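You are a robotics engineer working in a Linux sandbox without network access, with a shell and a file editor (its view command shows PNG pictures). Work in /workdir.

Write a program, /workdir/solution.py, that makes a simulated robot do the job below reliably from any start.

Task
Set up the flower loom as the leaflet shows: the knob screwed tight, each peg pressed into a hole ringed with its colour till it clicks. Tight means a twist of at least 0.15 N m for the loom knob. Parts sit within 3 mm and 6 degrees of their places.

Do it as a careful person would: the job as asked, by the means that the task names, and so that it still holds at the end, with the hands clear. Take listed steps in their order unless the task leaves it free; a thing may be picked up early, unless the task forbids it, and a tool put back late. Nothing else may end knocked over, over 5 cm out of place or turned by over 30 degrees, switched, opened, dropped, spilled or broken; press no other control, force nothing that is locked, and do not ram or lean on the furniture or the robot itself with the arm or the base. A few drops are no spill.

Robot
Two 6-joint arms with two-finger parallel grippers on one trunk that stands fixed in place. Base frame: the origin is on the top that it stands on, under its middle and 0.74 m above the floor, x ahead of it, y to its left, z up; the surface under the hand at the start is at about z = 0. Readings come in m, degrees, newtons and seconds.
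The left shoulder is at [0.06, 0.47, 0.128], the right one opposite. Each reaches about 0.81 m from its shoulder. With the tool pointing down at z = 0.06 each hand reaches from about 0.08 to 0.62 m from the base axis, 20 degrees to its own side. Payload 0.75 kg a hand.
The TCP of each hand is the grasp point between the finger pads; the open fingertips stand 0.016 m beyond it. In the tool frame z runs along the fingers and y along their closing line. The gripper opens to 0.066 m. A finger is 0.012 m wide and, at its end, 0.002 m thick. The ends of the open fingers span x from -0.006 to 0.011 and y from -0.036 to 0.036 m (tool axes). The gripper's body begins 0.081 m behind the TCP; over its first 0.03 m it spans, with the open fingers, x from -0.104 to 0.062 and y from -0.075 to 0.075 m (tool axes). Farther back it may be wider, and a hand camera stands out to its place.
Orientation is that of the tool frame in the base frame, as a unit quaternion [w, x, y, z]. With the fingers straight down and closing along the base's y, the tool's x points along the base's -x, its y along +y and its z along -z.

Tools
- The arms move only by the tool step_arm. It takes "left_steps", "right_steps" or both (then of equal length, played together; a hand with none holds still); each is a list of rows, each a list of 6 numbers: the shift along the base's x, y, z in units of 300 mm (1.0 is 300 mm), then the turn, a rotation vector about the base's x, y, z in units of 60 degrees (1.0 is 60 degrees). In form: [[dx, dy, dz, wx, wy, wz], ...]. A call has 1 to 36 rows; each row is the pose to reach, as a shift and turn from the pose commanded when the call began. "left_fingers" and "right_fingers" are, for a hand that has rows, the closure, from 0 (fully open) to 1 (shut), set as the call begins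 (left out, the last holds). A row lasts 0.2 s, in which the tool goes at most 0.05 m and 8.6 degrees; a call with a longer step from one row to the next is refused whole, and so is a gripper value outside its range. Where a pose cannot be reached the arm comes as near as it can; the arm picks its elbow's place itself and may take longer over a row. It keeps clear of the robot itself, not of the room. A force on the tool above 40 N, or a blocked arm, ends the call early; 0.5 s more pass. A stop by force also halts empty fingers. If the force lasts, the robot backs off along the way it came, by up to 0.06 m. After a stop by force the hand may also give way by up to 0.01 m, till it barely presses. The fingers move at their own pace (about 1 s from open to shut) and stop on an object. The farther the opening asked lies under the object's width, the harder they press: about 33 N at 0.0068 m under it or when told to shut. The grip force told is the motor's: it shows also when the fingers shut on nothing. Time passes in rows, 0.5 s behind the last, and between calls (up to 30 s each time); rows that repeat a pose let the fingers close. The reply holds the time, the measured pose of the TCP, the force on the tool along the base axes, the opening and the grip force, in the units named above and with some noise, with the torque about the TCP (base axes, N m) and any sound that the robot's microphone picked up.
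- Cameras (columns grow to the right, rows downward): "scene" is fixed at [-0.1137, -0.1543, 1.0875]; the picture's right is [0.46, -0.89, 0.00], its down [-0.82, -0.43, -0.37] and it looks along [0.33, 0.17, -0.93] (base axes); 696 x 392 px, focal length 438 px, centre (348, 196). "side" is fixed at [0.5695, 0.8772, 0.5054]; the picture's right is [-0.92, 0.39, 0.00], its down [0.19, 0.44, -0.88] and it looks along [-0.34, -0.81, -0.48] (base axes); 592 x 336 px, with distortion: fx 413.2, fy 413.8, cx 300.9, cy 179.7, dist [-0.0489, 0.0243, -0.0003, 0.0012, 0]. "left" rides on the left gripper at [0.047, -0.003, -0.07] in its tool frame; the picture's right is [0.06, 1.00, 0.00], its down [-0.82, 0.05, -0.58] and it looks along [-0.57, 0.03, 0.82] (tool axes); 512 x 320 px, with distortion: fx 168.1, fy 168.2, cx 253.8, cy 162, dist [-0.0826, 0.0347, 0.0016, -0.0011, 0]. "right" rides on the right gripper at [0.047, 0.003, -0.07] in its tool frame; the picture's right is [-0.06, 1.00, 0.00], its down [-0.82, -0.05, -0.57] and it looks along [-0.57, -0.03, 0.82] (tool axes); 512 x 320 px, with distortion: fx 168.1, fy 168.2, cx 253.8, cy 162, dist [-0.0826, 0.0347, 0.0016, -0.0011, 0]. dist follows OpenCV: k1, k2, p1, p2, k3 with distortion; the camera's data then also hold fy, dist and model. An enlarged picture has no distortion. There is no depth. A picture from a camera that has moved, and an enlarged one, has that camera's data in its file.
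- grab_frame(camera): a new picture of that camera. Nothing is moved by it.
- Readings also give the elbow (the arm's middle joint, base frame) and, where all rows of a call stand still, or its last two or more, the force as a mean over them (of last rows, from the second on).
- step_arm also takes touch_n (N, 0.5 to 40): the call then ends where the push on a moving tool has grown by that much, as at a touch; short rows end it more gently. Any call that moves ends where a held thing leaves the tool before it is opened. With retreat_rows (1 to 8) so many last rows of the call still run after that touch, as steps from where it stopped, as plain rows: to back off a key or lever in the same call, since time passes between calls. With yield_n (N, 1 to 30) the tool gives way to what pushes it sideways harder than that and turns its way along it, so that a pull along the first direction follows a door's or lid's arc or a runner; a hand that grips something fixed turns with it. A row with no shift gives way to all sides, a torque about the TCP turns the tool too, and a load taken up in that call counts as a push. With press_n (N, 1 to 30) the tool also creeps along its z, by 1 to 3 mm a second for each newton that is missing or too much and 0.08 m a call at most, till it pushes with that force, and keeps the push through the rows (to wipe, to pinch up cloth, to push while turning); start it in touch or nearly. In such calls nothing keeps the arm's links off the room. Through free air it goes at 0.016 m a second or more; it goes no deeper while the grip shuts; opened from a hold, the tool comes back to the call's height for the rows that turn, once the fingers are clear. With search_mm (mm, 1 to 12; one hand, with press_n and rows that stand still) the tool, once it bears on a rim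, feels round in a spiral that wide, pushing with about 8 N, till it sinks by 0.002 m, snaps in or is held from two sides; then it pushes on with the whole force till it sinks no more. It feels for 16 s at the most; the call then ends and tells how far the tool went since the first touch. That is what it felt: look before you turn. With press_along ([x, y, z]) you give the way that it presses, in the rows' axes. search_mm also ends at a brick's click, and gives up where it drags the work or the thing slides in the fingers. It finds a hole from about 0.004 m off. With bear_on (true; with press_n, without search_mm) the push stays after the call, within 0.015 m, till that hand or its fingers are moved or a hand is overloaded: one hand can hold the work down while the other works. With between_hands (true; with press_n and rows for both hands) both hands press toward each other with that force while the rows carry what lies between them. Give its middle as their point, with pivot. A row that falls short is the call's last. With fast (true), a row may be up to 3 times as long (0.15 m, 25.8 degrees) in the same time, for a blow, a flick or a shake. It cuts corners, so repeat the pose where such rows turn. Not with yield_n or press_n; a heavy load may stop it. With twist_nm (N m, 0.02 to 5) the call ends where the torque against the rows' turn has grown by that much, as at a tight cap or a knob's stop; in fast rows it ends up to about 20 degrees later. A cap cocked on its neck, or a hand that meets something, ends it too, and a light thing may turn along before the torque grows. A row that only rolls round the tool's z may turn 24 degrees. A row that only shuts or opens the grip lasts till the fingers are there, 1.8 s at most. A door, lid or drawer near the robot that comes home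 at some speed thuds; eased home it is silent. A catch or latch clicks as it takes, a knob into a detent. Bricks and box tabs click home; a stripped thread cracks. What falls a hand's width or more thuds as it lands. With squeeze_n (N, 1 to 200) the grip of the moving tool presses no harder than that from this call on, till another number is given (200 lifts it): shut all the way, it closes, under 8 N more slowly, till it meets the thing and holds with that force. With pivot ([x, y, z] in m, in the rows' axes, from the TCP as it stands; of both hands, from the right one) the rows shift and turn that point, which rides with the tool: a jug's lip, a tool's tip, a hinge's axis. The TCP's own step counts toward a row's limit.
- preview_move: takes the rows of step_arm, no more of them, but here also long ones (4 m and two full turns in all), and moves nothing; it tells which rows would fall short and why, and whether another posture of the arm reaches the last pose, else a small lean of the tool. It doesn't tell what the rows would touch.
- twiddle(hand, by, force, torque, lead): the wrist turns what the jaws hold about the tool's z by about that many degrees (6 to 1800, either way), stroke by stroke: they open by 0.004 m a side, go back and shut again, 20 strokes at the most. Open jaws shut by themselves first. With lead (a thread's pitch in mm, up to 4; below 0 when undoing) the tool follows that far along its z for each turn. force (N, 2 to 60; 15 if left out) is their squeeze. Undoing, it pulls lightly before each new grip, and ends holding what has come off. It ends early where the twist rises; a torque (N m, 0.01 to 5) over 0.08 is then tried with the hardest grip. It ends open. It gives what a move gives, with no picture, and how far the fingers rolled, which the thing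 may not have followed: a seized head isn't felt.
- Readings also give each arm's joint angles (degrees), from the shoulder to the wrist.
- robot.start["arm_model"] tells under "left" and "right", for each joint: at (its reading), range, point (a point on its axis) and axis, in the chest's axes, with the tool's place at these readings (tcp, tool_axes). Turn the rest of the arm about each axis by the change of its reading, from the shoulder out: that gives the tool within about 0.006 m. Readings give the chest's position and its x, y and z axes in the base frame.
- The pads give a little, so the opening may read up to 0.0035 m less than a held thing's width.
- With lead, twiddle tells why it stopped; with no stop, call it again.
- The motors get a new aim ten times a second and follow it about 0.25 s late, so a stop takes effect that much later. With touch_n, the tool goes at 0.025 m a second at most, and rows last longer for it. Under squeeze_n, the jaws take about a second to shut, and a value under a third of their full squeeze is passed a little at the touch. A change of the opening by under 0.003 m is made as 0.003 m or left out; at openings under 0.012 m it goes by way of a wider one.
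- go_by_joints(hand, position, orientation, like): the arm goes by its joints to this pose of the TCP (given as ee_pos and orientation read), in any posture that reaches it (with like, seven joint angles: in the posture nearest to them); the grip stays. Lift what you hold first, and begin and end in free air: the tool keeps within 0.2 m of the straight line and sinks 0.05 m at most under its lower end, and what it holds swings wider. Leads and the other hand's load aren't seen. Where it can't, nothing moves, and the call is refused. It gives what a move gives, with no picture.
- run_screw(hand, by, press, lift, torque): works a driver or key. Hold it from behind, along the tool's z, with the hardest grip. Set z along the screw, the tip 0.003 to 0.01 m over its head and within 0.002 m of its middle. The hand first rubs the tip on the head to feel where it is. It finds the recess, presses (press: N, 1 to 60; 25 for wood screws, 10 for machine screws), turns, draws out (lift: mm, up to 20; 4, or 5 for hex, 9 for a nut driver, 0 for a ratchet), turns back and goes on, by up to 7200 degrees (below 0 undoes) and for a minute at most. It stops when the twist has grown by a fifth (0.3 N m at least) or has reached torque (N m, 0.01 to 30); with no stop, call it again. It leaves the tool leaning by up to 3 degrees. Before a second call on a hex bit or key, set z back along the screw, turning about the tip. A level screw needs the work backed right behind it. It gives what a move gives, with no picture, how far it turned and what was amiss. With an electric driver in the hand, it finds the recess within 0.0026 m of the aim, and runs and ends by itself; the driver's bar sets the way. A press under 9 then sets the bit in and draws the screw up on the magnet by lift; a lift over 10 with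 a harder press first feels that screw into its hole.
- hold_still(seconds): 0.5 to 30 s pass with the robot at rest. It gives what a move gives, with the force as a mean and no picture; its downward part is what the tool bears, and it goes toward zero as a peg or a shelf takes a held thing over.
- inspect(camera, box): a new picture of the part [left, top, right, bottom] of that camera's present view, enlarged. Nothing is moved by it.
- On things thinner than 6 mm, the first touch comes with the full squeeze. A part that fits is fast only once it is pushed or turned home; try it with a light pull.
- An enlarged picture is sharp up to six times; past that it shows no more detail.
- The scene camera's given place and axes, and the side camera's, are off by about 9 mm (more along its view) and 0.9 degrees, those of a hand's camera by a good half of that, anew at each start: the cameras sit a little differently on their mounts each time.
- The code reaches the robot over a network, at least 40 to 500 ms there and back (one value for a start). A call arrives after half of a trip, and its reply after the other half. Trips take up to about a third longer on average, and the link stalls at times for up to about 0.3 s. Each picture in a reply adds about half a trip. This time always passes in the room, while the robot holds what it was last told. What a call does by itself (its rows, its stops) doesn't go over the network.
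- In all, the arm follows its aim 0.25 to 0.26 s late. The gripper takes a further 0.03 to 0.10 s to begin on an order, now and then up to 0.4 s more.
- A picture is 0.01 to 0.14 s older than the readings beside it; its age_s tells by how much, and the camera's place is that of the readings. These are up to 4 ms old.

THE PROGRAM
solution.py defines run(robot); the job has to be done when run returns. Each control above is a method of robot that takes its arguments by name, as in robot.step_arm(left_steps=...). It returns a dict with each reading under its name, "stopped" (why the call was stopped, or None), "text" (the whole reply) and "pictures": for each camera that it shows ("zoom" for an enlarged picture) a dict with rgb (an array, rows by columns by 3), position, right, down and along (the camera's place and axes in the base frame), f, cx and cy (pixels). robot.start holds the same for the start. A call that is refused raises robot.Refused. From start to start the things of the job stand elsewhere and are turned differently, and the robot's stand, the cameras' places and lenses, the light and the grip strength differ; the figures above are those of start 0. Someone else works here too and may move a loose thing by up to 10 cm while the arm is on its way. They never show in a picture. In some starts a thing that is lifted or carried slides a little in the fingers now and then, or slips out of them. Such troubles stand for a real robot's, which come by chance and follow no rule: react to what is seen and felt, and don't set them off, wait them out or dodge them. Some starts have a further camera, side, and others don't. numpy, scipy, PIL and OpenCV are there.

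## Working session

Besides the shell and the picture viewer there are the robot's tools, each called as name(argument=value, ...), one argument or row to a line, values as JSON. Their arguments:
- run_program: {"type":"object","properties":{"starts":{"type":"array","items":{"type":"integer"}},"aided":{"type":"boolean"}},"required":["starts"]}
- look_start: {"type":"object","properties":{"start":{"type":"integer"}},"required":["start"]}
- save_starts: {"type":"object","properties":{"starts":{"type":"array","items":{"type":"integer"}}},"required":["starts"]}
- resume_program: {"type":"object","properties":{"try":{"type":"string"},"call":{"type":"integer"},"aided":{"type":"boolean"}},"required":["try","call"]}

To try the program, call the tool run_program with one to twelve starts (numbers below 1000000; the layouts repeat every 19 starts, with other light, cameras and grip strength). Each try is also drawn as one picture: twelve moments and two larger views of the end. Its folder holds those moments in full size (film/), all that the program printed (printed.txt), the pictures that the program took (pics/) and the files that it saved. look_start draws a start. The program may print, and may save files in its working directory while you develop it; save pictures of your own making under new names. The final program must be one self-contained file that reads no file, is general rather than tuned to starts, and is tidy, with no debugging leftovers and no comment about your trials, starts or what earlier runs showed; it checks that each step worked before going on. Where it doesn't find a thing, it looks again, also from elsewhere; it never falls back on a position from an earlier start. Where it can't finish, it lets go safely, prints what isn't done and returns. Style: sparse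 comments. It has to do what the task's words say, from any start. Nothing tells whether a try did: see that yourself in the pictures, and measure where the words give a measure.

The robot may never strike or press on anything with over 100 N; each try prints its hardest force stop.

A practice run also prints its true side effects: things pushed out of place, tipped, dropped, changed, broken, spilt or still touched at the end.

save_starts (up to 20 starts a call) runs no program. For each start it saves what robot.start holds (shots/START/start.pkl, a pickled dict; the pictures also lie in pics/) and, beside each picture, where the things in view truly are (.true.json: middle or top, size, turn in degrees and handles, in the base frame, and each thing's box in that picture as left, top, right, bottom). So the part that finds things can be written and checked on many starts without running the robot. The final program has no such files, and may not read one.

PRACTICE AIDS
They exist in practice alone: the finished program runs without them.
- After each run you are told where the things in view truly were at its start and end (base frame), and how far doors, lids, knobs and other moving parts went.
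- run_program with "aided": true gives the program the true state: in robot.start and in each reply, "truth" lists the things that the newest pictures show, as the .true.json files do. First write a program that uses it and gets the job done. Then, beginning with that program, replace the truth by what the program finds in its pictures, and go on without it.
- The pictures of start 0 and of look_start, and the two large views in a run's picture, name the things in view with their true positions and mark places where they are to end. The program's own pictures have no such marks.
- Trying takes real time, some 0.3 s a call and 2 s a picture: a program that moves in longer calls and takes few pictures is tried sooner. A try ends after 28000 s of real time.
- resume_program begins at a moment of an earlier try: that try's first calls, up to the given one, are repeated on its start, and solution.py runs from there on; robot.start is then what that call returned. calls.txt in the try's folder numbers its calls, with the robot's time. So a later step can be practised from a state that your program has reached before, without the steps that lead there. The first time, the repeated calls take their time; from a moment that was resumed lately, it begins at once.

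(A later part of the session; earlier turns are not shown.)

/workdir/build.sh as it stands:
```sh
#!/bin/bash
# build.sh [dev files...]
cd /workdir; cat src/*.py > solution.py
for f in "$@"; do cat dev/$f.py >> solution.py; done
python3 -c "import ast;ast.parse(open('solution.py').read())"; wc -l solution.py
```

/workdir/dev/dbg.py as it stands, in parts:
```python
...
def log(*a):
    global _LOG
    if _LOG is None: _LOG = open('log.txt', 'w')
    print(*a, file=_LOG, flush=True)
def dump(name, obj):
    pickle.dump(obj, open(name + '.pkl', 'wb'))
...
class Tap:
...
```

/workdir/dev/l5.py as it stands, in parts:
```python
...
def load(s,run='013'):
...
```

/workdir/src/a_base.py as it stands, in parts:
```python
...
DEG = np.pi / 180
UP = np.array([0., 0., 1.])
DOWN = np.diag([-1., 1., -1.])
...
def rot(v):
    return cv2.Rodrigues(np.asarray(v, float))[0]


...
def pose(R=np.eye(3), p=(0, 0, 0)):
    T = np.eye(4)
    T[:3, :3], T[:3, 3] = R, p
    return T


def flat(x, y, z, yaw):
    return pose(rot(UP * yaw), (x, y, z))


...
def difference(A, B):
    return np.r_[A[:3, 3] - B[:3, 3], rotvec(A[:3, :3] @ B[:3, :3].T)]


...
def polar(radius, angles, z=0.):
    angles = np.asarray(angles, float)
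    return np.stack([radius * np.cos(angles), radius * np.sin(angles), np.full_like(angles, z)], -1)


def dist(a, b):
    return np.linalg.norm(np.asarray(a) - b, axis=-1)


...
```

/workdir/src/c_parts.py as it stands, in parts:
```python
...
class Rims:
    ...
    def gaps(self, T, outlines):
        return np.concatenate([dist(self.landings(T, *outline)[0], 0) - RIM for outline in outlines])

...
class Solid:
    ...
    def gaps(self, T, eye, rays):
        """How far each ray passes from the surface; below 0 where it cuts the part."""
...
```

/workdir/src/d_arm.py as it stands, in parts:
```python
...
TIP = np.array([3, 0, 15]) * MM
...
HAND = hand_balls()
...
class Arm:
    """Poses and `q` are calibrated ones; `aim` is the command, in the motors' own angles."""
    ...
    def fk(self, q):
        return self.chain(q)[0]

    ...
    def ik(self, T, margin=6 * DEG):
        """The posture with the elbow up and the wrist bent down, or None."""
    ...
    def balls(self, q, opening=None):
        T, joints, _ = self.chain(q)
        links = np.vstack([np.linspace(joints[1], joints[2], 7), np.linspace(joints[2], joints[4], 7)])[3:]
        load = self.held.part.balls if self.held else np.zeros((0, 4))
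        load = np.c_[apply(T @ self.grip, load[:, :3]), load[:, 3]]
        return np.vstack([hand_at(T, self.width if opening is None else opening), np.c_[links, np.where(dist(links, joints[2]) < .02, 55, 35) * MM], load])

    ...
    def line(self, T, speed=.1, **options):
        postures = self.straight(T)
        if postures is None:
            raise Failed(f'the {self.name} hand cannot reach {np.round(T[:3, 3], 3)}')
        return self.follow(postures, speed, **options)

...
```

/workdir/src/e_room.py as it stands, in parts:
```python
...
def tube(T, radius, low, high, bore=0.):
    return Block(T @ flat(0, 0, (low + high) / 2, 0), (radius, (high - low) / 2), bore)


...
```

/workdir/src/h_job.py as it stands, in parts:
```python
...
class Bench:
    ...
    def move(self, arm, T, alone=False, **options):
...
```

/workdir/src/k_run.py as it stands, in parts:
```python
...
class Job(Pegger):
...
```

run_program(
  starts=[1],
)

```text
start 1: the program ran to its end; ended at 20 s after 47 calls; force stops 0; side effects: none; picture: runs/025_start1/film.png
truly, at the start (base frame, m): loom base middle [0.293, -0.001, 0.035], turned 27.0 degrees; loom ring middle [0.413, 0.32, 0.013], turned -90.0 degrees; loom disc middle [0.421, -0.233, 0.021], turned -147.0 degrees; loom knob middle [0.24, -0.405, 0.013], turned -12.0 degrees; loom peg middle [0.147, -0.26, 0.006], turned 47.0 degrees; loom peg middle [0.285, 0.207, 0.01], turned -76.0 degrees; loom peg middle [0.202, 0.239, 0.006], turned 165.0 degrees; loom peg middle [0.491, -0.355, 0.012], turned 61.0 degrees; loom peg middle [0.24, 0.392, 0.032], turned -90.0 degrees; loom peg middle [0.255, -0.194, 0.012], turned 86.0 degrees; loom peg middle [0.5, -0.398, 0.01], turned -84.0 degrees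; loom peg middle [0.297, 0.433, 0.009], turned 135.0 degrees; loom peg middle [0.087, 0.202, 0.006], turned -17.0 degrees; loom peg middle [0.325, -0.176, 0.008], turned 100.0 degrees; loom peg middle [0.258, 0.35, 0.03], turned 91.0 degrees; loom peg middle [0.199, -0.29, 0.006], turned 76.0 degrees
truly, at the end (base frame, m): loom base middle [0.293, -0.001, 0.035], turned 27.0 degrees; loom ring middle [0.413, 0.32, 0.013], turned -90.0 degrees; loom disc middle [0.421, -0.233, 0.021], turned -147.0 degrees; loom knob middle [0.24, -0.405, 0.013], turned -12.0 degrees; loom peg middle [0.147, -0.26, 0.006], turned 47.0 degrees; loom peg middle [0.285, 0.207, 0.01], turned -76.0 degrees; loom peg middle [0.202, 0.239, 0.006], turned 165.0 degrees; loom peg middle [0.491, -0.355, 0.012], turned 61.0 degrees; loom peg middle [0.24, 0.392, 0.032], turned -90.0 degrees; loom peg middle [0.255, -0.194, 0.012], turned 86.0 degrees; loom peg middle [0.5, -0.398, 0.01], turned -84.0 degrees; loom peg middle [0.297, 0.433, 0.009], turned 135.0 degrees; loom peg middle [0.087, 0.202, 0.006], turned -17.0 degrees; loom peg middle [0.325, -0.176, 0.008], turned 100.0 degrees; loom peg middle [0.258, 0.35, 0.03], turned 91.0 degrees; loom peg middle [0.199, -0.29, 0.006], turned 76.0 degrees
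```

```bash
cd /workdir && cut -c1-420 runs/025_start1/log.txt | head -60
```

```text
[[-175.  175.]
 [-104.   70.]
 [   2.  178.]
 [-175.  175.]
 [-105.  126.]
 [-175.  175.]]
0.11 0 0 [ 60.  -33.4 163.8   0.   49.6   0. ] left hand would fall short: row 2, 3 (row 2: the arm would meet the robot's body; short by 0.046 m and 0.0 degrees; no clear posture reaches the last pose from here)
0.11 0 90 [ 58.4 -34.3 164.3   0.   50.   88.4] left hand would fall short: row 2, 3 (row 2: the arm would meet the robot's body; short by 0.052 m and 0.0 degrees; no clear posture reaches the last pose from here)
0.11 0 170 [ 59.7 -35.2 164.7   0.   50.5 169.7] left hand would fall short: row 2, 3 (row 2: the arm would meet the robot's body; short by 0.044 m and 0.0 degrees; no clear posture reaches the last pose from here)
0.11 20 0 [ 60.  -12.2 152.5   0.   59.6   0. ] left hand would fall short: row 2, 3 (row 2: the arm would meet the robot's body; short by 0.046 m and 0.0 degrees; no clear posture reaches the last pose from here; it does with the tool turned by [4.0, 14.0, 4.0] degrees about the base axes)
0.11 20 90 [ 59.1 -12.9 153.   -0.4  59.9  89.3] left hand would fall short: row 2, 3 (row 2: the arm would meet the robot's body; short by 0.04 m and 0.0 degrees; no clear posture reaches the last pose from here)
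0.11 20 170 [ 59.8 -13.7 153.4  -0.1  60.3 169.9] left hand would fall short: row 2, 3 (row 2: the arm would meet the robot's body; short by 0.044 m and 0.0 degrees; another posture of the arm reaches the last pose)
0.11 35 0 [ 60.    1.9 144.5   0.   68.6   0. ] left hand would fall short: row 2, 3 (row 2: the arm would meet the robot's body; short by 0.044 m and 0.0 degrees; another posture of the arm reaches the last pose)
0.11 35 90 [ 59.3   1.2 144.9  -0.5  68.9  89.6] left hand would fall short: row 2, 3 (row 2: the arm would meet the robot's body; short by 0.033 m and 0.0 degrees; no clear posture reaches the last pose from here)
0.11 35 170 [ 59.9   0.5 145.3  -0.1  69.2 169.9] left hand would fall short: row 2, 3 (row 2: the arm would meet the robot's body; short by 0.044 m and 0.0 degrees; another posture of the arm reaches the last pose)
0.13 0 0 [ 60.  -27.6 160.6   0.   47.    0. ] left hand would fall short: row 3 (row 3: the arm would meet the robot's body; short by 0.025 m and 0.0 degrees; no clear posture reaches the last pose from here; it does with the tool turned by [4.0, 14.0, 0.0] degrees about the base axes)
0.13 0 90 [ 58.7 -28.4 161.1   0.   47.3  88.7] left hand would fall short: row 2, 3 (row 2: the arm would meet the robot's body; short by 0.046 m and 0.0 degrees; no clear posture reaches the last pose from here)
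0.13 0 170 [ 59.8 -29.2 161.6   0.   47.6 169.8] left hand would fall short: row 2, 3 (row 2: the arm would meet the robot's body; short by 0.012 m and 0.0 degrees; no clear posture reaches the last pose from here; it does with the tool turned by [6.0, 14.0, 0.0] degrees about the base axes)
0.13 20 0 [ 60.   -8.5 148.8  -0.   59.7   0. ] every row is in reach
0.13 20 90 [ 59.2  -9.2 149.2  -0.3  60.   89.4] left hand would fall short: row 2, 3 (row 2: the arm would meet the robot's body; short by 0.035 m and 0.0 degrees; no clear posture reaches the last pose from here)
0.13 20 170 [ 59.9  -9.9 149.7  -0.1  60.2 169.9] every row is in reach
0.13 35 0 [ 60.    4.7 140.4   0.   69.9   0. ] every row is in reach
0.13 35 90 [ 59.3   4.  140.8  -0.4  70.2  89.6] left hand would fall short: row 2, 3 (row 2: the arm would meet the robot's body; short by 0.026 m and 0.0 degrees; no clear posture reaches the last pose from here)
0.13 35 170 [ 59.9   3.3 141.2  -0.1  70.4 169.9] every row is in reach
0.15 0 0 [ 60.  -22.5 157.3   0.   45.2   0. ] every row is in reach
0.15 0 90 [ 58.9 -23.2 157.8   0.   45.5  88.9] left hand would fall short: row 2, 3 (row 2: the arm would meet the robot's body; short by 0.032 m and 0.0 degrees; no clear posture reaches the last pose from here; it does with the tool turned by [26.0, 15.0, 0.0] degrees about the base axes)
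0.15 0 170 [ 59.8 -24.  158.3   0.   45.7 169.8] left hand would fall short: row 3 (row 3: the arm would meet the robot's body; short by 0.01 m and 0.0 degrees; no clear posture reaches the last pose from here; it does with the tool turned by [6.0, 14.0, 0.0] degrees about the base axes)
0.15 20 0 [ 60.   -5.  144.9  -0.   60.1   0. ] every row is in reach
0.15 20 90 [ 59.2  -5.7 145.4  -0.3  60.3  89.4] left hand would fall short: row 3 (row 3: the arm would meet the robot's body; short by 0.022 m and 0.0 degrees; another posture of the arm reaches the last pose)
0.15 20 170 [ 59.9  -6.4 145.9  -0.1  60.5 169.9] every row is in reach
0.15 35 0 [ 60.    7.4 136.2   0.   71.3   0. ] every row is in reach
0.15 35 90 [ 59.4   6.8 136.7  -0.4  71.5  89.6] every row is in reach
0.15 35 170 [ 59.9   6.1 137.1  -0.1  71.7 169.9] every row is in reach
0.17 0 0 [ 60.  -18.  153.8   0.   44.2   0. ] every row is in reach
0.17 0 90 [ 59.  -18.7 154.3   0.   44.3  89. ] left hand would fall short: row 3 (row 3: the arm would meet the robot's body; short by 0.03 m and 0.0 degrees; no clear posture reaches the last pose from here; it does with the tool turned by [4.0, 14.0, 0.0] degrees about the base axes)
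0.17 0 170 [ 59.8 -19.3 154.9   0.   44.5 169.8] every row is in reach
0.17 20 0 [ 60.   -1.8 141.   -0.   60.8   0. ] every row is in reach
0.17 20 90 [ 59.3  -2.4 141.5  -0.3  61.   89.5] every row is in reach
0.17 20 170 [ 59.9  -3.1 141.9  -0.   61.1 169.9] every row is in reach
0.17 35 0 [ 60.   10.1 132.    0.   72.9   0. ] every row is in reach
0.17 35 90 [ 59.4   9.5 132.4  -0.4  73.1  89.6] every row is in reach
0.17 35 170 [ 59.9   8.9 132.9  -0.1  73.2 169.9] every row is in reach
0.2 0 0 [ 60.  -12.  148.3   0.   43.6   0. ] every row is in reach
0.2 0 90 [ 59.1 -12.5 148.9   0.   43.6  89.1] every row is in reach
0.2 0 170 [ 59.8 -13.1 149.4   0.   43.7 169.8] every row is in reach
0.2 20 0 [ 60.    2.9 134.9  -0.   62.3   0. ] every row is in reach
0.2 20 90 [ 59.4   2.3 135.4  -0.2  62.4  89.5] every row is in reach
0.2 20 170 [ 59.9   1.7 135.9  -0.   62.4 169.9] every row is in reach
0.2 35 0 [ 60.   14.1 125.4   0.   75.5   0. ] every row is in reach
0.2 35 90 [ 59.5  13.5 125.9  -0.3  75.6  89.6] every row is in reach
0.2 35 170 [ 59.9  12.9 126.4  -0.1  75.7 169.9] every row is in reach
dict_keys(['stopped', 'text', 'every row is in reach', 'pictures']) {'stopped': None, 'every row is in reach': ''}
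```

```bash
cd /workdir && cat > dev/x_prev.py <<'E'
def run(robot):
    robot = Tap(robot); J = Job(robot); arm = J.arms[0]
    seed = int(abs(robot.start['left_ee_pos'][0])*1e4)
    rng = np.random.default_rng(seed)
    J.move(J.arms[1], pose(DOWN, (.35,-.45,.2)), alone=True)
    J.move(arm, pose(DOWN, (.3,.3,.15)), opening=.024)
    def prev(Ts):
        before = arm.fk(arm.aim)
        rows = [(difference(P, before) / np.repeat([.3, 60 * DEG], 3)).tolist() for P in Ts]
        try: return robot.preview_move(left_steps=rows)['text']
        except robot.Refused as e: return 'REF '+str(e)
    data = []
    for k in range(130):
        pole = k % 3 == 2
        centre = np.zeros(3) if pole else arm.shoulder*[1,1,0]
        b = rng.uniform(-20,100)*DEG if pole else rng.uniform(-125,20)*DEG
        z = rng.choice([.002,.002,.02,.05,.1,.16,.22])
        face = np.arctan2(*(centre+polar(.15,b)-arm.shoulder)[1::-1])
        yaw = rng.uniform(-160,160)*DEG
        R = rot(polar(rng.uniform(0,40)*DEG, rng.uniform(0,6.3))) @ rot(UP*(face+yaw)) @ DOWN
        at = lambda r: pose(R, centre + polar(r,b,z) - R@TIP)
        lo, hi = (.0 if pole else .07), .3
        if arm.ik(at(hi),0) is None: continue
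        pre = [pose(rot(UP*face)@DOWN, at(hi)[:3,3]+UP*.05), at(hi)]
        t = prev(pre)
        if 'every' not in t: log('skip', t); continue
        why = ''
        for _ in range(6):
            m = (lo+hi)/2
            t = prev(pre+[at(m)])
            if 'every' in t: hi = m
            else: lo, why = m, t
        data.append((pole, at(lo), at(hi), why)); log(k, pole, round(b/DEG), z, round(yaw/DEG), round(hi,3), why[:110])
    dump('data', data)
    b=-60*DEG; R = rot(UP*(b+90*DEG))@DOWN
    J.move(arm, pose(R, arm.shoulder*[1,1,0]+polar(.24,b,.12)))
    for r in (.2,.16,.12,.16,.2,.24):
        o = arm.line(pose(R, arm.shoulder*[1,1,0]+polar(r,b,.1)))
        log(r, (arm.q-arm.goal)/DEG, (arm.T-arm.fk(arm.goal))[:3,3]*1e3, o['stopped'], list(o.keys())[-4:], o['text'][:300])
E
./build.sh dbg x_prev
```

```text
2118 solution.py
```

run_program(
  starts=[1,2],
)

```text
start 1: the program ran to its end; ended at 279 s after 761 calls; force stops 0; side effects: none; picture: runs/026_start1/film.png
truly, at the start (base frame, m): loom base middle [0.293, -0.001, 0.035], turned 27.0 degrees; loom ring middle [0.413, 0.32, 0.013], turned -90.0 degrees; loom disc middle [0.421, -0.233, 0.021], turned -147.0 degrees; loom knob middle [0.24, -0.405, 0.013], turned -12.0 degrees; loom peg middle [0.147, -0.26, 0.006], turned 47.0 degrees; loom peg middle [0.285, 0.207, 0.01], turned -76.0 degrees; loom peg middle [0.202, 0.239, 0.006], turned 165.0 degrees; loom peg middle [0.491, -0.355, 0.012], turned 61.0 degrees; loom peg middle [0.24, 0.392, 0.032], turned -90.0 degrees; loom peg middle [0.255, -0.194, 0.012], turned 86.0 degrees; loom peg middle [0.5, -0.398, 0.01], turned -84.0 degrees; loom peg middle [0.297, 0.433, 0.009], turned 135.0 degrees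; loom peg middle [0.087, 0.202, 0.006], turned -17.0 degrees; loom peg middle [0.325, -0.176, 0.008], turned 100.0 degrees; loom peg middle [0.258, 0.35, 0.03], turned 91.0 degrees; loom peg middle [0.199, -0.29, 0.006], turned 76.0 degrees
truly, at the end (base frame, m): loom base middle [0.293, -0.001, 0.035], turned 27.0 degrees; loom ring middle [0.413, 0.32, 0.013], turned -90.0 degrees; loom disc middle [0.421, -0.233, 0.021], turned -147.0 degrees; loom knob middle [0.24, -0.405, 0.013], turned -12.0 degrees; loom peg middle [0.147, -0.26, 0.006], turned 47.0 degrees; loom peg middle [0.285, 0.207, 0.01], turned -76.0 degrees; loom peg middle [0.202, 0.239, 0.006], turned 165.0 degrees; loom peg middle [0.491, -0.355, 0.012], turned 61.0 degrees; loom peg middle [0.24, 0.392, 0.032], turned -90.0 degrees; loom peg middle [0.255, -0.194, 0.012], turned 86.0 degrees; loom peg middle [0.5, -0.398, 0.01], turned -84.0 degrees; loom peg middle [0.297, 0.433, 0.009], turned 135.0 degrees; loom peg middle [0.087, 0.202, 0.006], turned -17.0 degrees; loom peg middle [0.325, -0.176, 0.008], turned 100.0 degrees; loom peg middle [0.258, 0.35, 0.03], turned 91.0 degrees; loom peg middle [0.199, -0.29, 0.006], turned 76.0 degrees

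start 2: the program ran to its end; ended at 175 s after 790 calls; force stops 0; side effects: none; picture: runs/026_start2/film.png
truly, at the start (base frame, m): loom base middle [0.314, -0.023, 0.035], turned 109.0 degrees; loom ring middle [0.413, 0.27, 0.013], turned -90.0 degrees; loom disc middle [0.448, -0.255, 0.021], turned 125.0 degrees; loom knob middle [0.337, -0.34, 0.016], turned 47.0 degrees; loom peg middle [0.197, -0.293, 0.006], turned -166.0 degrees; loom peg middle [0.419, 0.41, 0.006], turned -81.0 degrees; loom peg middle [0.211, 0.257, 0.006], turned 177.0 degrees; loom peg middle [0.224, -0.439, 0.011], turned -112.0 degrees; loom peg middle [0.249, 0.213, 0.024], turned -89.0 degrees; loom peg middle [0.351, -0.4, 0.012], turned 48.0 degrees; loom peg middle [0.486, -0.422, 0.012], turned 48.0 degrees; loom peg middle [0.261, 0.254, 0.012], turned -171.0 degrees; loom peg middle [0.119, 0.16, 0.006], turned 90.0 degrees; loom peg middle [0.429, -0.452, 0.01], turned 31.0 degrees; loom peg middle [0.466, 0.157, 0.006], turned -178.0 degrees; loom peg middle [0.141, -0.305, 0.006], turned 106.0 degrees
truly, at the end (base frame, m): loom base middle [0.314, -0.023, 0.035], turned 109.0 degrees; loom ring middle [0.413, 0.27, 0.013], turned -90.0 degrees; loom disc middle [0.448, -0.255, 0.021], turned 125.0 degrees; loom knob middle [0.337, -0.34, 0.016], turned 47.0 degrees; loom peg middle [0.197, -0.293, 0.006], turned -166.0 degrees; loom peg middle [0.419, 0.41, 0.006], turned -81.0 degrees; loom peg middle [0.211, 0.257, 0.006], turned 177.0 degrees; loom peg middle [0.224, -0.439, 0.011], turned -112.0 degrees; loom peg middle [0.249, 0.213, 0.024], turned -89.0 degrees; loom peg middle [0.351, -0.4, 0.012], turned 48.0 degrees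; loom peg middle [0.486, -0.422, 0.012], turned 48.0 degrees; loom peg middle [0.261, 0.254, 0.012], turned -171.0 degrees; loom peg middle [0.119, 0.16, 0.006], turned 90.0 degrees; loom peg middle [0.429, -0.452, 0.01], turned 31.0 degrees; loom peg middle [0.466, 0.157, 0.006], turned -178.0 degrees; loom peg middle [0.141, -0.305, 0.006], turned 106.0 degrees
```

```bash
cd /workdir; head -20 runs/026_start1/log.txt | cut -c1-200; tail -50 runs/026_start1/log.txt | grep -v "^left_\|^right_\|^t:" | cut -c1-420 | tail -22
```

```text
skip left hand would fall short: row 2 (row 2: joint 6 at its end (1 is at the shoulder); short by 0.01 m and 37.0 degrees; another posture of the arm reaches the last pose)
1 False -90 0.002 -76 0.149 left hand would fall short: row 3 (row 3: the arm would meet the robot's body; short by 0.003 m and 0.0 degree
2 True 35 0.05 7 0.075 left hand would fall short: row 3 (row 3: the arm would meet the robot's body; short by 0.006 m and 0.0 degree
3 False -21 0.22 -33 0.074 
4 False -112 0.05 -54 0.163 left hand would fall short: row 3 (row 3: the arm would meet the robot's body; short by 0.004 m and 0.0 degree
5 True 59 0.02 -61 0.075 left hand would fall short: row 3 (row 3: the arm would meet the robot's body; short by 0.003 m and 0.0 degree
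6 False 15 0.16 122 0.102 left hand would fall short: row 3 (row 3: joint 6 at its end (1 is at the shoulder); short by 0.004 m and 0.0 
7 False -18 0.1 -11 0.074 
8 True 32 0.1 -74 0.112 left hand would fall short: row 3 (row 3: the arm would meet the robot's body; short by 0.005 m and 0.0 degree
9 False -4 0.05 143 0.128 left hand would fall short: row 3 (row 3: the arm would meet the robot's body; short by 0.004 m and 0.0 degree
10 False -22 0.22 -135 0.106 left hand would fall short: row 3 (row 3: joint 5 at its end (1 is at the shoulder); short by 0.004 m and 0.0 
12 False -88 0.002 132 0.199 left hand would fall short: row 3 (row 3: the arm would meet the robot's body; short by 0.005 m and 0.0 degree
13 False -48 0.05 -70 0.138 left hand would fall short: row 3 (row 3: the arm would meet the robot's body; short by 0.005 m and 0.0 degree
14 True 9 0.002 -85 0.052 left hand would fall short: row 3 (row 3: the arm would meet the robot's body; short by 0.007 m and 0.0 degree
15 False -58 0.22 -4 0.074 
16 False -90 0.02 -22 0.142 left hand would fall short: row 3 (row 3: the arm would meet the robot's body; short by 0.004 m and 0.0 degree
17 True 26 0.22 -32 0.042 left hand would fall short: row 3 (row 3: the arm would meet the robot's body; short by 0.004 m and 0.0 degree
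18 False -90 0.002 60 0.12 left hand would fall short: row 3 (row 3: the arm would meet the robot's body; short by 0.006 m and 0.0 degree
19 False -54 0.16 -35 0.095 left hand would fall short: row 3 (row 3: the arm would meet the robot's body; short by 0.007 m and 0.0 degree
20 True 67 0.02 -25 0.056 left hand would fall short: row 3 (row 3: the arm would meet the robot's body; short by 0.005 m and 0.0 degree
0.16 [ 0.  -0.2  0.2  0.  -0.5 -0.2] [ 0.4 -0.9 -0.2] None ["left joints allow a turn about the tool's z of", 'chest position', 'chest axes', 'pictures'] t: 270.3
0.12 [ 0.1  0.8 -0.3  0.1 -0.8  0.1] [ 1.7 -3.8 -0.1] None ["left joints allow a turn about the tool's z of", 'chest position', 'chest axes', 'pictures'] t: 272.4
0.16 [-0.6  1.  -0.6  0.1 -0.4 -0.7] [ 3.2 -2.9  0.1] None ["left joints allow a turn about the tool's z of", 'chest position', 'chest axes', 'pictures'] t: 274.5
0.2 [-0.3  1.  -0.6  0.1 -0.3 -0.4] [ 2.6 -3.1 -0.8] None ["left joints allow a turn about the tool's z of", 'chest position', 'chest axes', 'pictures'] t: 276.5
0.24 [-0.2  0.8 -0.7  0.1  0.1 -0.3] [ 2.3 -2.6  0.2] None ["left joints allow a turn about the tool's z of", 'chest position', 'chest axes', 'pictures'] t: 278.6
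```

```bash
cd /workdir && grep -A26 "^0.12 " runs/026_start1/log.txt | cut -c1-300; tail -60 runs/026_start2/log.txt | grep "^0\.[12]" | cut -c1-120;  cat dev/off.py; ls shots | head -3
cat > dev/t20.py <<'E'
from off import *
import pickle
class R: pass
for s in (1,2):
    r = R(); r.start = pickle.load(open(f'/workdir/shots/{s}/start.pkl','rb'))
    arm = Arm(r,'left')
    print(arm.shoulder)
    data = pickle.load(open(f'/workdir/runs/026_start{s}/data.pkl','rb'))
    for pole, lo, hi, why in data:
        if 'body' not in why: continue
        T = pose(lo[:3,:3], (lo[:3,3]+hi[:3,3])/2)
        q = arm.ik(T, 0)
        if q is None: continue
        B = arm.balls(q, .024)
        c = np.zeros(3) if pole else arm.shoulder*[1,1,0]
        rad = dist(B[:,:2], c[:2]) - B[:,3]
        ok = B[:,2] - B[:,3] < (1 if pole else .17)
        k = np.where(ok, rad, 9).argmin()
        p = B[k,:3]-c
        print(s, int(pole), 'r %.0f'%(rad[k]*1e3), 'b %.0f'%(np.arctan2(p[1],p[0])/DEG), 'z %.0f'%(p[2]*1e3), 'ball', (HAND[k,:3]*1e3) if k<len(HAND) else 'link', np.degrees(q))
E
cd dev; python3 t20.py | sort -k2,2 -k4,4n | head -150
```

```text
0.12 [ 0.1  0.8 -0.3  0.1 -0.8  0.1] [ 1.7 -3.8 -0.1] None ["left joints allow a turn about the tool's z of", 'chest position', 'chest axes', 'pictures'] t: 272.4
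left_ee_pos: [0.1217, 0.3622, 0.1]
left_orientation: [0.001, -0.259, 0.966, -0.003]
left_ft_force: [1.8, -5.4, 0.4]
left_mean force: [2.31, -5.05, 0.73]
left_ft_torque: [-0.2, -0.18, 0.0]
left_gripper_width: 0.0242
left_finger_force: 0.0
left_joint angles: [60.1, -43.7, 0.0, 150.4, 0.1, 72.
0.16 [-0.6  1.  -0.6  0.1 -0.4 -0.7] [ 3.2 -2.9  0.1] None ["left joints allow a turn about the tool's z of", 'chest position', 'chest axes', 'pictures'] t: 274.5
left_ee_pos: [0.1433, 0.3284, 0.1001]
left_orientation: [-0.001, -0.258, 0.966, 0.0]
left_ft_force: [-2.3, 4.0, 0.9]
left_mean force: [-1.95, 4.07, -0.78]
left_ft_torque: [0.26, 0.03, -0.04]
left_gripper_width: 0.0242
left_finger_force: 0.2
left_joint angles: [59.4, -33.1, 0.0, 145.0, 0.1, 
0.2 [-0.3  1.  -0.6  0.1 -0.3 -0.4] [ 2.6 -3.1 -0.8] None ["left joints allow a turn about the tool's z of", 'chest position', 'chest axes', 'pictures'] t: 276.5
left_ee_pos: [0.1627, 0.2935, 0.0992]
left_orientation: [-0.001, -0.258, 0.966, 0.001]
left_ft_force: [-1.9, 5.7, -0.8]
left_mean force: [-2.46, 4.71, -0.58]
left_ft_torque: [0.24, 0.08, -0.05]
left_gripper_width: 0.0242
left_finger_force: 0.0
left_joint angles: [59.7, -23.9, 0.0, 139.0, 0.
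0.2 [ 0.5 -0.4  0.1 -0.  -0.2  0.5] [-1.3 -1.1  0.9] None ["left joints allow a turn about the tool's z of", 'chest posi
0.16 [ 0.3 -0.4 -0.2  0.2  0.1  0.3] [-0.8 -1.6  2.1] None ["left joints allow a turn about the tool's z of", 'chest pos
0.12 [-0.6 -0.6  0.2  0.2 -0.2 -0.7] [0.5 0.  0.4] None ["left joints allow a turn about the tool's z of", 'chest positi
0.16 [-0.6  0.1  0.   0.2  0.1 -0.8] [ 0.7  1.2 -0.4] None ["left joints allow a turn about the tool's z of", 'chest pos
0.2 [-0.2  0.2 -0.2  0.2  0.1 -0.3] [ 0.5 -0.3  0.2] None ["left joints allow a turn about the tool's z of", 'chest posi
0.24 [-0.1  0.  -0.   0.2  0.2 -0.3] [-0.4  0.5 -0.1] None ["left joints allow a turn about the tool's z of", 'chest pos
import sys,glob,pickle,types
src=''.join(open(f).read() for f in sorted(glob.glob('/workdir/src/*.py')))
exec(compile(src,'/workdir/solution.py','exec'),globals())
from PIL import Image
exec(open('/workdir/dev/dbg.py').read(),globals())
def note(*a): print(*[np.round(x,2) if isinstance(x,(float,np.floating)) else x for x in a])
np.set_printoptions(suppress=True,linewidth=200,precision=2)
def arms_of(start):
    r=types.SimpleNamespace(start=start); return {h:Arm(r,h) for h in('left','right')}
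def vload(d,A=None):
    a=A[d['arm']] if A and d['arm'] else None
    return View(d,d['T'],a,d['q'])
def M(ims,f,c,scale=1):
    ims=[cv2.resize(i,None,fx=scale,fy=scale,interpolation=cv2.INTER_AREA) for i in ims]
    h=max(i.shape[0] for i in ims); w=max(i.shape[1] for i in ims)
    ims=[np.pad(i,((0,h-i.shape[0]),(0,w-i.shape[1]),(0,0))) for i in ims]
    while len(ims)%c: ims.append(ims[0]*0)
    Image.fromarray(np.vstack([np.hstack(ims[k:k+c]) for k in range(0,len(ims),c)])).save('/workdir/v/'+f+'.png')
0
1
10
1 0 r -1 b -14 z 185 ball [ 12.  60. -88.] [ 88.06 -71.43 156.05   0.11  80.72  60.82]
1 0 r 20 b -162 z 190 ball [ 12. -60. -88.] [ 85.17 -71.89 156.01   3.05  81.76 -45.92]
1 0 r 22 b -105 z 186 ball [ 44.   0. -88.] [ 31.28 -63.34 158.38  28.23  87.39 -20.08]
1 0 r 23 b -65 z 163 ball [ 21.56 -29.6  -55.  ] [  50.89  -55.8   153.65   15.85   91.21 -108.75]
2 0 r 25 b -62 z 171 ball [-21.38  29.6  -55.  ] [ 48.6  -56.93 152.07  -0.34  86.52 126.66]
2 0 r 27 b -2 z 170 ball [-21.38  29.6  -55.  ] [-46.86 -45.95 153.42  18.07  93.67  90.16]
2 0 r 27 b -50 z 186 ball [  44.    0. -100.] [ -9.4  -58.08 159.85  35.16  84.31 -32.68]
2 0 r 28 b -21 z 170 ball [-12.  60. -88.] [-45.48 -60.18 159.41  32.28  76.11  77.54]
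1 0 r 30 b -65 z 172 ball [ 21.56 -29.6  -55.  ] [ 79.56 -55.08 151.6    0.05  86.11 -73.12]
1 0 r 31 b -100 z 170 ball [ 21.56  29.6  -55.  ] [148.38 -58.51 153.25 -11.76  86.81  66.5 ]
2 0 r 32 b -12 z 170 ball [ 21.56  29.6  -55.  ] [ 35.05 -56.86 152.05   0.01  85.48  44.91]
1 0 r 37 b -39 z 173 ball [ 21.56  29.6  -55.  ] [ 68.87 -51.77 151.34 -10.35  86.3   69.52]
1 0 r 40 b -74 z 173 ball [-21.38  29.6  -55.  ] [ 91.27 -39.36 150.   -15.11  92.43 149.42]
2 0 r 40 b -65 z 171 ball [-100.   -6. -106.] [  17.75  -37.67  154.87   -0.29   62.87 -150.21]
2 0 r 43 b -67 z 170 ball [-19.1   26.31 -48.  ] [ 49.06 -43.56 149.15   7.65  89.07 109.07]
2 0 r 47 b -57 z 156 ball [-100.   -6. -128.] [   3.23  -47.87  161.41   -8.16   49.98 -132.9 ]
2 0 r 49 b -33 z 170 ball [ 21.56  14.8  -55.  ] [ 43.42 -53.37 151.27   3.7   86.12  16.41]
1 0 r 52 b -81 z 174 ball [ 13.51 -16.44 -27.  ] [165.58 -60.95 150.43 -28.23 118.26  69.72]
1 0 r 53 b -23 z 158 ball [  44.    0. -100.] [ 21.12 -45.44 158.71   6.45  59.61 -12.09]
1 0 r 53 b 15 z 169 ball [-12.66  26.31 -48.  ] [-16.89 -39.33 147.82   6.27  89.49  87.33]
2 0 r 53 b -83 z 170 ball [11.75 -9.22 -1.  ] [   0.99  -51.82  145.86   23.6   111.27 -127.7 ]
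2 0 r 54 b -94 z 173 ball [-10.    13.15 -20.  ] [  0.07 -63.64 149.93  29.96 114.05  16.34]
1 0 r 58 b -37 z 127 ball [-12.  60. -88.] [ 51.93 -34.47 158.48 -31.69  61.75 153.92]
2 0 r 59 b -120 z 157 ball [  44.    0. -100.] [136.92 -44.32 158.85 -12.25  58.47   0.18]
2 0 r 59 b -4 z 169 ball [ 13.11  26.31 -48.  ] [ 10.46 -33.54 146.68  -9.72  91.46  98.41]
1 0 r 61 b -19 z 201 ball [   0.    0. -150.] [ 16.   -52.61 164.36   9.24  44.89  15.91]
1 0 r 62 b -116 z 139 ball [ 12. -60. -88.] [ 88.3  -39.94 158.71  23.19  54.46 -90.18]
1 0 r 68 b -95 z 105 ball [ 12. -60. -88.] [ 92.4  -23.44 157.94  -0.86  45.81 -73.12]
2 0 r 68 b -68 z 106 ball [-12. -60. -88.] [ 62.16 -23.44 157.92   1.17  46.11 -95.62]
1 0 r 69 b -16 z 117 ball [ 12. -60. -88.] [ 11.78 -29.11 157.42   8.84  47.88 -90.1 ]
2 0 r 70 b -80 z 123 ball [ 44.   0. -88.] [ 77.24 -31.15 158.23  -0.68  53.65   8.42]
2 0 r 71 b -17 z 157 ball [ 44.   0. -88.] [ 10.34 -33.13 152.88   0.73  66.9   10.91]
2 0 r 71 b 11 z 127 ball [  44.    0. -100.] [ -1.53 -32.92 160.49 -16.63  48.63  19.67]
1 0 r 73 b -6 z 119 ball [ 12. -60. -88.] [ -6.46 -29.07 157.29   6.95  47.61 -73.44]
2 0 r 73 b -113 z 157 ball [ 44.   0. -88.] [119.47 -32.57 152.67  -4.68  66.43  -1.63]
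2 0 r 73 b -32 z 193 ball [   0.    0. -150.] [ 23.83 -46.73 164.76  28.5   40.77   3.16]
1 0 r 74 b -40 z 140 ball [-12. -60. -88.] [ 55.   -19.79 151.77 -29.31  69.05 -61.57]
2 0 r 74 b -40 z 139 ball [-100.   -6. -106.] [   6.    -15.27  152.74   -0.53   55.18 -144.11]
1 0 r 75 b -61 z 159 ball [ 12. -60. -88.] [ 55.59 -26.94 149.47  -4.56  66.51 -60.08]
2 0 r 77 b -6 z 189 ball [   0.    0. -175.] [  4.44 -35.86 166.38  14.06  22.7  -49.06]
2 0 r 79 b -71 z 114 ball [ 12.  60. -88.] [100.05 -16.38 156.46 -23.1   53.41  80.68]
2 0 r 79 b 18 z 110 ball [-12.  60. -88.] [-16.86 -18.44 154.38  -0.92  49.36 101.34]
1 0 r 80 b -22 z 124 ball [ 12. -60. -88.] [  9.81 -25.31 154.62   0.01  52.08 -58.68]
2 0 r 80 b -118 z 125 ball [-12.  60. -88.] [103.51 -21.8  153.79  16.02  53.96  92.34]
1 0 r 81 b -103 z 105 ball [ 44.   0. -88.] [106.   -24.6  158.77   2.94  46.29 -13.24]
1 0 r 81 b -128 z 123 ball [ 44.   0. -88.] [136.48 -18.23 153.8  -17.22  62.67  27.76]
2 0 r 82 b -103 z 157 ball [ 12.  60. -88.] [113.41 -25.21 148.89   6.67  68.14  46.  ]
2 0 r 82 b -30 z 105 ball [ 12.  60. -88.] [ 50.86 -18.04 156.55 -24.32  47.67  93.36]
2 0 r 82 b -44 z 109 ball [ 12.  60. -88.] [ 53.31 -18.65 154.67   2.32  49.42  58.73]
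1 0 r 83 b -83 z 167 ball [ 12.  60. -88.] [ 88.5  -19.   145.95  -0.23  73.57  69.98]
2 0 r 83 b -20 z 106 ball [ 12.  60. -88.] [ 35.44 -11.64 153.63 -26.4   54.7  107.35]
2 0 r 83 b -28 z 136 ball [-100.    6. -128.] [ 69.38 -31.45 160.43   2.68  35.55 130.23]
1 0 r 84 b -52 z 106 ball [-12.  60. -88.] [ 43.42 -20.06 155.45   0.31  45.51 114.91]
1 0 r 85 b -36 z 201 ball [   0.    0. -200.] [  35.9   -26.84  164.45   54.04   24.99 -120.49]
2 0 r 85 b -100 z 117 ball [ 44.   0. -88.] [ 78.74 -14.95 155.14  29.03  62.09 -28.7 ]
1 0 r 86 b 0 z 104 ball [-12.  60. -88.] [-13.82 -21.57 156.59  -0.1   44.22 125.66]
2 0 r 86 b -125 z 107 ball [-12.  60. -88.] [113.71 -19.64 155.25  -4.64  47.89 130.52]
2 0 r 86 b -72 z 117 ball [ 12. -60. -88.] [ 48.45 -12.34 153.19  18.76  56.64 -77.6 ]
2 0 r 86 b 21 z 108 ball [ 44.   0. -88.] [-18.97 -15.71 154.54   8.88  56.52 -30.11]
1 0 r 87 b -11 z 168 ball [-12.  60. -88.] [-11.84 -22.63 148.32   8.84  71.99 123.64]
1 0 r 87 b -22 z 168 ball [ 13.25 -12.04  -7.  ] [-103.86  -72.95  151.4    34.64  120.25 -127.02]
2 0 r 87 b 20 z 108 ball [ 44.   0. -88.] [-27.01 -12.73 153.6   14.3   57.85 -21.75]
1 0 r 88 b -91 z 126 ball [ 44.   0. -88.] [103.15 -24.07 154.69 -10.56  55.39  -1.88]
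2 0 r 88 b -100 z 107 ball [ 12. -60. -88.] [ 84.88 -18.11 154.89  -6.41  51.87 -35.82]
1 0 r 90 b -111 z 167 ball [ 12. -60. -88.] [ 77.01 -26.48 151.54  17.41  69.13 -54.64]
2 0 r 90 b -5 z 166 ball [ 12. -60. -88.] [  4.42 -16.46 144.65   8.07  74.35 -93.28]
1 0 r 92 b -52 z 105 ball [ 44.   0. -88.] [ 43.88 -22.44 157.24  -0.77  46.09  23.95]
2 0 r 93 b -14 z 104 ball [ 12.  60. -88.] [ 38.73 -24.22 158.9   -9.68  40.91  51.62]
2 0 r 93 b -158 z 145 ball [-12.  60. -88.] [153.14 -16.28 146.94 -18.29  74.94 154.03]
1 0 r 96 b 10 z 106 ball [-12. -60. -88.] [ -32.63  -26.28  158.99   51.37   50.22 -167.47]
2 0 r 96 b -70 z 167 ball [-100.    6. -128.] [106.23 -12.26 151.79 -20.69  52.69 159.45]
1 0 r 98 b -118 z 100 ball [ 12. -60. -88.] [ 94.92 -25.68 159.93   5.01  38.14 -40.88]
1 0 r 98 b -62 z 107 ball [ 12.  60. -88.] [ 71.63  -4.1  148.43  10.85  63.88  34.35]
1 0 r 98 b -72 z 81 ball [ 44.   0. -88.] [ 55.96 -10.49 157.3   40.53  52.5  -68.8 ]
1 0 r 98 b -92 z 5 ball [ 8.5 -1.7 15. ] [ 90.17  -0.29 146.49  -2.65  67.4   -2.06]
2 0 r 98 b -54 z 94 ball [ 12.  60. -88.] [ 77.5   -1.55 151.82 -41.17  58.71 120.84]
2 0 r 98 b -88 z 8 ball [ 8.5  1.7 15. ] [ 90.38  -0.06 145.88   1.29  67.5   28.51]
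1 0 r 99 b -20 z 167 ball [ 12.  60. -88.] [ 40.67  -9.01 145.06 -18.9   79.2   75.82]
1 0 r 99 b -83 z 92 ball [-12.  60. -88.] [ 57.58 -13.2  156.83  41.09  43.49  69.21]
2 0 r 100 b 8 z 103 ball [ 44.   0. -88.] [-12.44  -6.39 150.4   24.02  68.84 -62.81]
1 0 r 101 b 18 z 115 ball [ 12.  60. -88.] [  0.95 -11.22 150.57  -1.84  58.02  44.1 ]
1 0 r 101 b 2 z 101 ball [  44.    0. -100.] [  7.26 -26.11 162.12  -6.31  27.04 -14.1 ]
2 0 r 101 b -46 z 84 ball [ 12.  60. -88.] [ 84.4  -13.81 163.01 -63.35  40.63 122.92]
2 0 r 101 b -60 z 127 ball [ 44.   0. -88.] [ 54.27  -6.45 147.27  11.01  70.17 -13.08]
1 0 r 102 b -71 z 72 ball [ 12.  60. -88.] [ 82.19 -19.17 160.92 -45.76  28.96 136.87]
2 0 r 103 b -52 z 98 ball [ 12.  60. -88.] [ 49.33 -16.34 153.29  13.83  41.02  57.72]
2 0 r 103 b -57 z 93 ball [ 12.  60. -88.] [ 63.42 -17.48 155.05 -21.4   38.01 106.74]
2 0 r 103 b -8 z 93 ball [-12.  60. -88.] [  5.68 -18.61 155.49 -16.47  37.94 138.7 ]
2 0 r 104 b -144 z 115 ball [ 44.   0. -88.] [146.13  -4.12 147.48 -16.8   71.16  43.08]
2 0 r 104 b -66 z 132 ball [ 12. -60. -88.] [ 66.6   -1.34 143.5  -10.74  72.86 -57.56]
1 0 r 105 b -5 z 29 ball [ 8.5 -1.7 15. ] [-28.4   -4.83 147.8   15.63  71.18 -51.15]
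2 0 r 106 b -54 z 104 ball [  44.    0. -100.] [ 56.3  -22.55 159.   -15.77  32.53  27.14]
1 0 r 107 b -46 z 95 ball [ 12. -60. -88.] [ 52.23 -24.43 157.88 -22.11  29.54 -52.17]
1 0 r 108 b -30 z 92 ball [-12.  60. -88.] [ 22.2  -18.31 155.45   9.63  32.42  99.24]
2 0 r 108 b -101 z 96 ball [ 12.  60. -88.] [ 81.23  -3.79 150.41  37.45  54.54  42.51]
2 0 r 109 b -35 z 88 ball [-12. -60. -88.] [ 56.31  -0.75 150.71 -43.22  56.04 -54.65]
1 0 r 111 b 29 z 105 ball [ 12.  60. -88.] [-19.96  -0.65 145.67  11.08  65.75  32.58]
2 0 r 115 b -29 z 57 ball [ 8.5 -1.7 15. ] [ 14.24  -5.69 139.76   5.82  80.91 -32.12]
1 0 r 116 b -38 z 169 ball [-12.  60. -88.] [ 40.96  -5.47 138.77  -5.55  81.33 105.43]
[0.06 0.47 0.13]
[0.06 0.47 0.13]
2 1 r -23 b 60 z 385 ball [   0.    0. -150.] [ 96.92  21.6   58.89  -2.21  98.55 -14.24]
2 1 r -19 b -24 z 319 ball [ 12. -40. -88.] [102.77  16.98  67.65 -16.91 100.68 124.67]
1 1 r -17 b -6 z 311 ball [ 12. -40. -88.] [100.72  20.75  61.91 -11.1  110.93 118.38]
2 1 r -17 b -61 z 215 ball [  44.    0. -100.] [ 95.03  16.48  90.16  -5.11  67.72 146.98]
2 1 r -17 b 45 z 288 ball [ -60.    6. -106.] [ 88.74  16.14  79.13   6.59  77.55 -81.51]
1 1 r -16 b -154 z 270 ball [ 12. -40. -88.] [89.84 19.67 74.56 13.53 83.22 29.59]
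2 1 r -14 b 12 z 325 ball [-12.  20. -88.] [100.77  17.99  65.02  -9.37  93.23 -15.54]
2 1 r -13 b -78 z 256 ball [-12. -60. -88.] [108.69  16.47  86.77 -37.31  87.43 118.33]
1 1 r -12 b -178 z 265 ball [ 12. -40. -88.] [101.97  13.15  84.04 -13.17  78.41 117.5 ]
1 1 r -11 b -91 z 327 ball [-12. -40. -88.] [101.88  15.92  68.1  -10.08  92.49 101.74]
1 1 r -10 b -154 z 253 ball [ 12. -60. -88.] [107.59  18.13  80.29 -24.31  95.94 133.25]
1 1 r -8 b 86 z 320 ball [-12.  20. -88.] [105.98  15.9   72.36 -28.05  90.1   -6.46]
1 1 r -7 b 21 z 152 ball [-12.  60. -88.] [ 95.76  16.12 100.67  -2.18  64.12 -82.51]
1 1 r -6 b -14 z 315 ball [ -80.   -6. -128.] [101.75   7.83  91.    -9.57  74.71  36.76]
1 1 r -3 b -5 z 153 ball [-12.  60. -88.] [ 95.56  16.42 100.35  -4.96  61.99 -81.66]
2 1 r -3 b 123 z 294 ball [ 12. -60. -88.] [107.21  19.61  68.29 -20.9  118.45 126.75]
1 1 r -2 b 28 z 196 ball [-12. -60. -88.] [88.01 14.25 96.37 21.47 76.28 52.63]
2 1 r -2 b -76 z 257 ball [ 28.   0. -88.] [ 90.05  37.76  48.46  16.39 117.25  95.83]
2 1 r -2 b 50 z 333 ball [   0.    0. -225.] [ 95.35  18.76  87.66   7.67  85.74 124.45]
1 1 r -1 b 44 z 284 ball [   0.    0. -225.] [ 93.84  23.48  90.1  -14.59  64.94  55.71]
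1 1 r 1 b 36 z 263 ball [ 12. -20. -88.] [ 96.09  15.74  79.23  -2.26  85.63 123.44]
2 1 r 1 b 8 z 239 ball [   0.    0. -225.] [ 91.81  29.3   89.54 -22.31  72.81 -27.96]
1 1 r 3 b 55 z 158 ball [-12. -60. -88.] [87.99 17.23 99.13  4.69 59.51 12.23]
2 1 r 3 b -8 z 177 ball [   0.    0. -200.] [ 92.62  35.34  87.12  -2.48  93.14 117.26]
2 1 r 6 b 124 z 213 ball [-12.  60. -88.] [106.97   7.33 107.52 -27.83  53.98 -43.87]
2 1 r 6 b 14 z 209 ball link [ 92.53  39.58  77.07 -34.03  67.8  149.61]
1 1 r 7 b 103 z 184 ball [-100.    6. -106.] [ 97.78   4.45 117.67   0.85  49.88  -6.66]
2 1 r 7 b -31 z 133 ball [ 12. -60. -88.] [ 87.35  45.34  58.29  -1.39 110.57   9.15]
2 1 r 7 b 73 z 151 ball [-12. -60. -88.] [ 96.98  12.93 105.42  -1.88  63.26  78.75]
2 1 r 8 b 105 z 231 ball [   0.    0. -225.] [99.19 24.75 99.52 -3.83 72.6  45.58]
2 1 r 8 b 117 z 168 ball [-100.    6. -106.] [ 90.89   9.18 114.46 -16.3   37.07 -46.34]
2 1 r 8 b 23 z 220 ball [ 12. -60. -88.] [ 91.54   4.98 112.3   10.54  32.86  82.54]
2 1 r 10 b 116 z 156 ball [ 12. -60. -88.] [110.4   17.59 103.01 -27.76  68.48 155.07]
1 1 r 11 b 126 z 208 ball [-100.    6. -106.] [ 91.42   8.13 103.03 -12.45  61.17 -57.21]
2 1 r 11 b 62 z 133 ball [-100.    6. -128.] [ 86.    20.44 102.17 -17.89  56.71 -70.8 ]
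2 1 r 12 b 84 z 211 ball [ 12.  60. -88.] [103.11   6.44 105.01 -11.28  62.75 -72.2 ]
1 1 r 13 b 75 z 216 ball [   0.    0. -225.] [ 95.15  25.01 102.26 -23.71  70.93  80.58]
2 1 r 15 b -21 z 97 ball [ 12. -60. -88.] [ 92.55  23.37 102.01 -22.8   47.89  76.79]
2 1 r 15 b -22 z 111 ball [ 12. -60. -88.] [87.19 28.64 88.49  6.26 77.54 59.55]
1 1 r 16 b 28 z 115 ball [ 44.   0. -88.] [ 91.43  18.48 107.32 -19.    35.85 132.4 ]
1 1 r 16 b 91 z 201 ball [-100.    6. -106.] [ 90.74   5.01 126.08   9.68  12.82 -44.16]
2 1 r 17 b 114 z 154 ball [-12. -60. -88.] [100.77  11.22 107.99  -4.99  59.59  80.31]
1 1 r 21 b 25 z 108 ball [ 12.  60. -88.] [ 83.81  29.35  90.22  10.42  53.93 138.2 ]
2 1 r 21 b 110 z 95 ball [-12.  60. -88.] [111.86  32.98  91.68 -18.61  85.62   0.28]
2 1 r 24 b 43 z 106 ball [-12. -60. -88.] [ 88.42  17.8  109.     5.72  54.43  45.12]
2 1 r 25 b 40 z 111 ball [ 12. -60. -88.] [ 85.96  17.9  109.47  12.49  52.04  55.52]
1 1 r 26 b 144 z 155 ball [-12. -60. -88.] [ 99.76  13.32 104.86  -1.07  59.56  57.29]
1 1 r 27 b 59 z 179 ball [-100.    6. -106.] [ 86.9    8.73 129.59  67.19  18.4  -89.05]
1 1 r 28 b -29 z 158 ball [-100.   -6. -106.] [  76.22   37.97   82.9    36.35   76.32 -102.24]
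```

```bash
cd /workdir && cat > dev/x_prev.py <<'E'
def run(robot):
    robot = Tap(robot); J = Job(robot); arm = J.arms[0]
    J.move(J.arms[1], pose(DOWN, (.35,-.45,.2)), alone=True)
    J.move(arm, pose(DOWN, (.3,.3,.15)), opening=.024)
    b=-60*DEG; R = rot(UP*(b+90*DEG))@DOWN
    J.move(arm, pose(R, arm.shoulder*[1,1,0]+polar(.24,b,.12)))
    for r,z in ((.2,.1),(.15,.1),(.15,.04),(.15,.1),(.2,.1),(.24,.1)):
        o = arm.line(pose(R, arm.shoulder*[1,1,0]+polar(r,b,z)))
        log(r, z, (arm.q-arm.goal)/DEG, (arm.T-arm.fk(arm.goal))[:3,3]*1e3, o['stopped'], [k for k in o.keys() if not k.startswith(('left_','right_'))])
        log([l for l in o['text'].splitlines() if not l.startswith(('left_','right_','chest'))])
E
./build.sh dbg x_prev
cat > dev/t21.py <<'E'
from off import *
import pickle
class R: pass
D={0:[],1:[]}
for s in (1,2):
    r = R(); r.start = pickle.load(open(f'/workdir/shots/{s}/start.pkl','rb'))
    arm = Arm(r,'left')
    data = pickle.load(open(f'/workdir/runs/026_start{s}/data.pkl','rb'))
    for pole, lo, hi, why in data:
        if 'body' not in why: continue
        T = pose(lo[:3,:3], (lo[:3,3]+hi[:3,3])/2)
        q = arm.ik(T, 0)
        if q is None: continue
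        D[int(pole)].append((arm.balls(q, .024),q))
from scipy.optimize import minimize
def gp(x): return np.array([(np.hypot(B[:,0]-x[0]-x[2]*B[:,2],B[:,1]-x[1])-B[:,3]).min() for B,q in D[1]])
x=minimize(lambda x: np.abs(gp(x)-np.median(gp(x))).mean(),[-.03,0,0],method='Nelder-Mead').x
print(x*1e3, np.percentile(gp(x),[0,5,25,50,75,95,100])*1e3)
def gb(x):
    bl=[tube(flat(.06,.47,0,0),x[0],-1,x[1]),tube(flat(.06,.47,0,0),x[2],-1,x[3])]
    return np.array([min((b.gaps(B[:,:3])-B[:,3]).min() for b in bl) for B,q in D[0]])
for x0 in ([.1,.1,.06,.17],[.1,.02,.08,.15]):
    x=minimize(lambda x: np.abs(gb(x)).mean(),x0,method='Nelder-Mead').x
    print(x*1e3, np.percentile(gb(x),[0,5,25,50,75,95,100])*1e3)
for x in ([.06,.15,.1,.012],[.105,.11,.09,.17]): print(x, np.percentile(gb(x),[0,5,25,50,75,95,100])*1e3)
E
cd dev; python3 t21.py
```

```text
2089 solution.py
[22.76 33.18 10.99] [-32.57 -24.91 -12.83  -6.68  -0.18  21.41  27.63]
[106.52  86.39  47.93 150.64] [-11.6   -8.3   -2.95  -0.06   3.18   8.93  36.53]
[108.51  18.9  104.94  93.45] [-10.42  -8.27  -3.85   0.     3.64  13.3   62.45]
[0.06, 0.15, 0.1, 0.012] [-18.6  -14.12   2.62  16.45  31.38  45.81  48.83]
[0.105, 0.11, 0.09, 0.17] [-44.37 -40.78 -24.46 -13.74  -3.58   3.58  13.02]
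```

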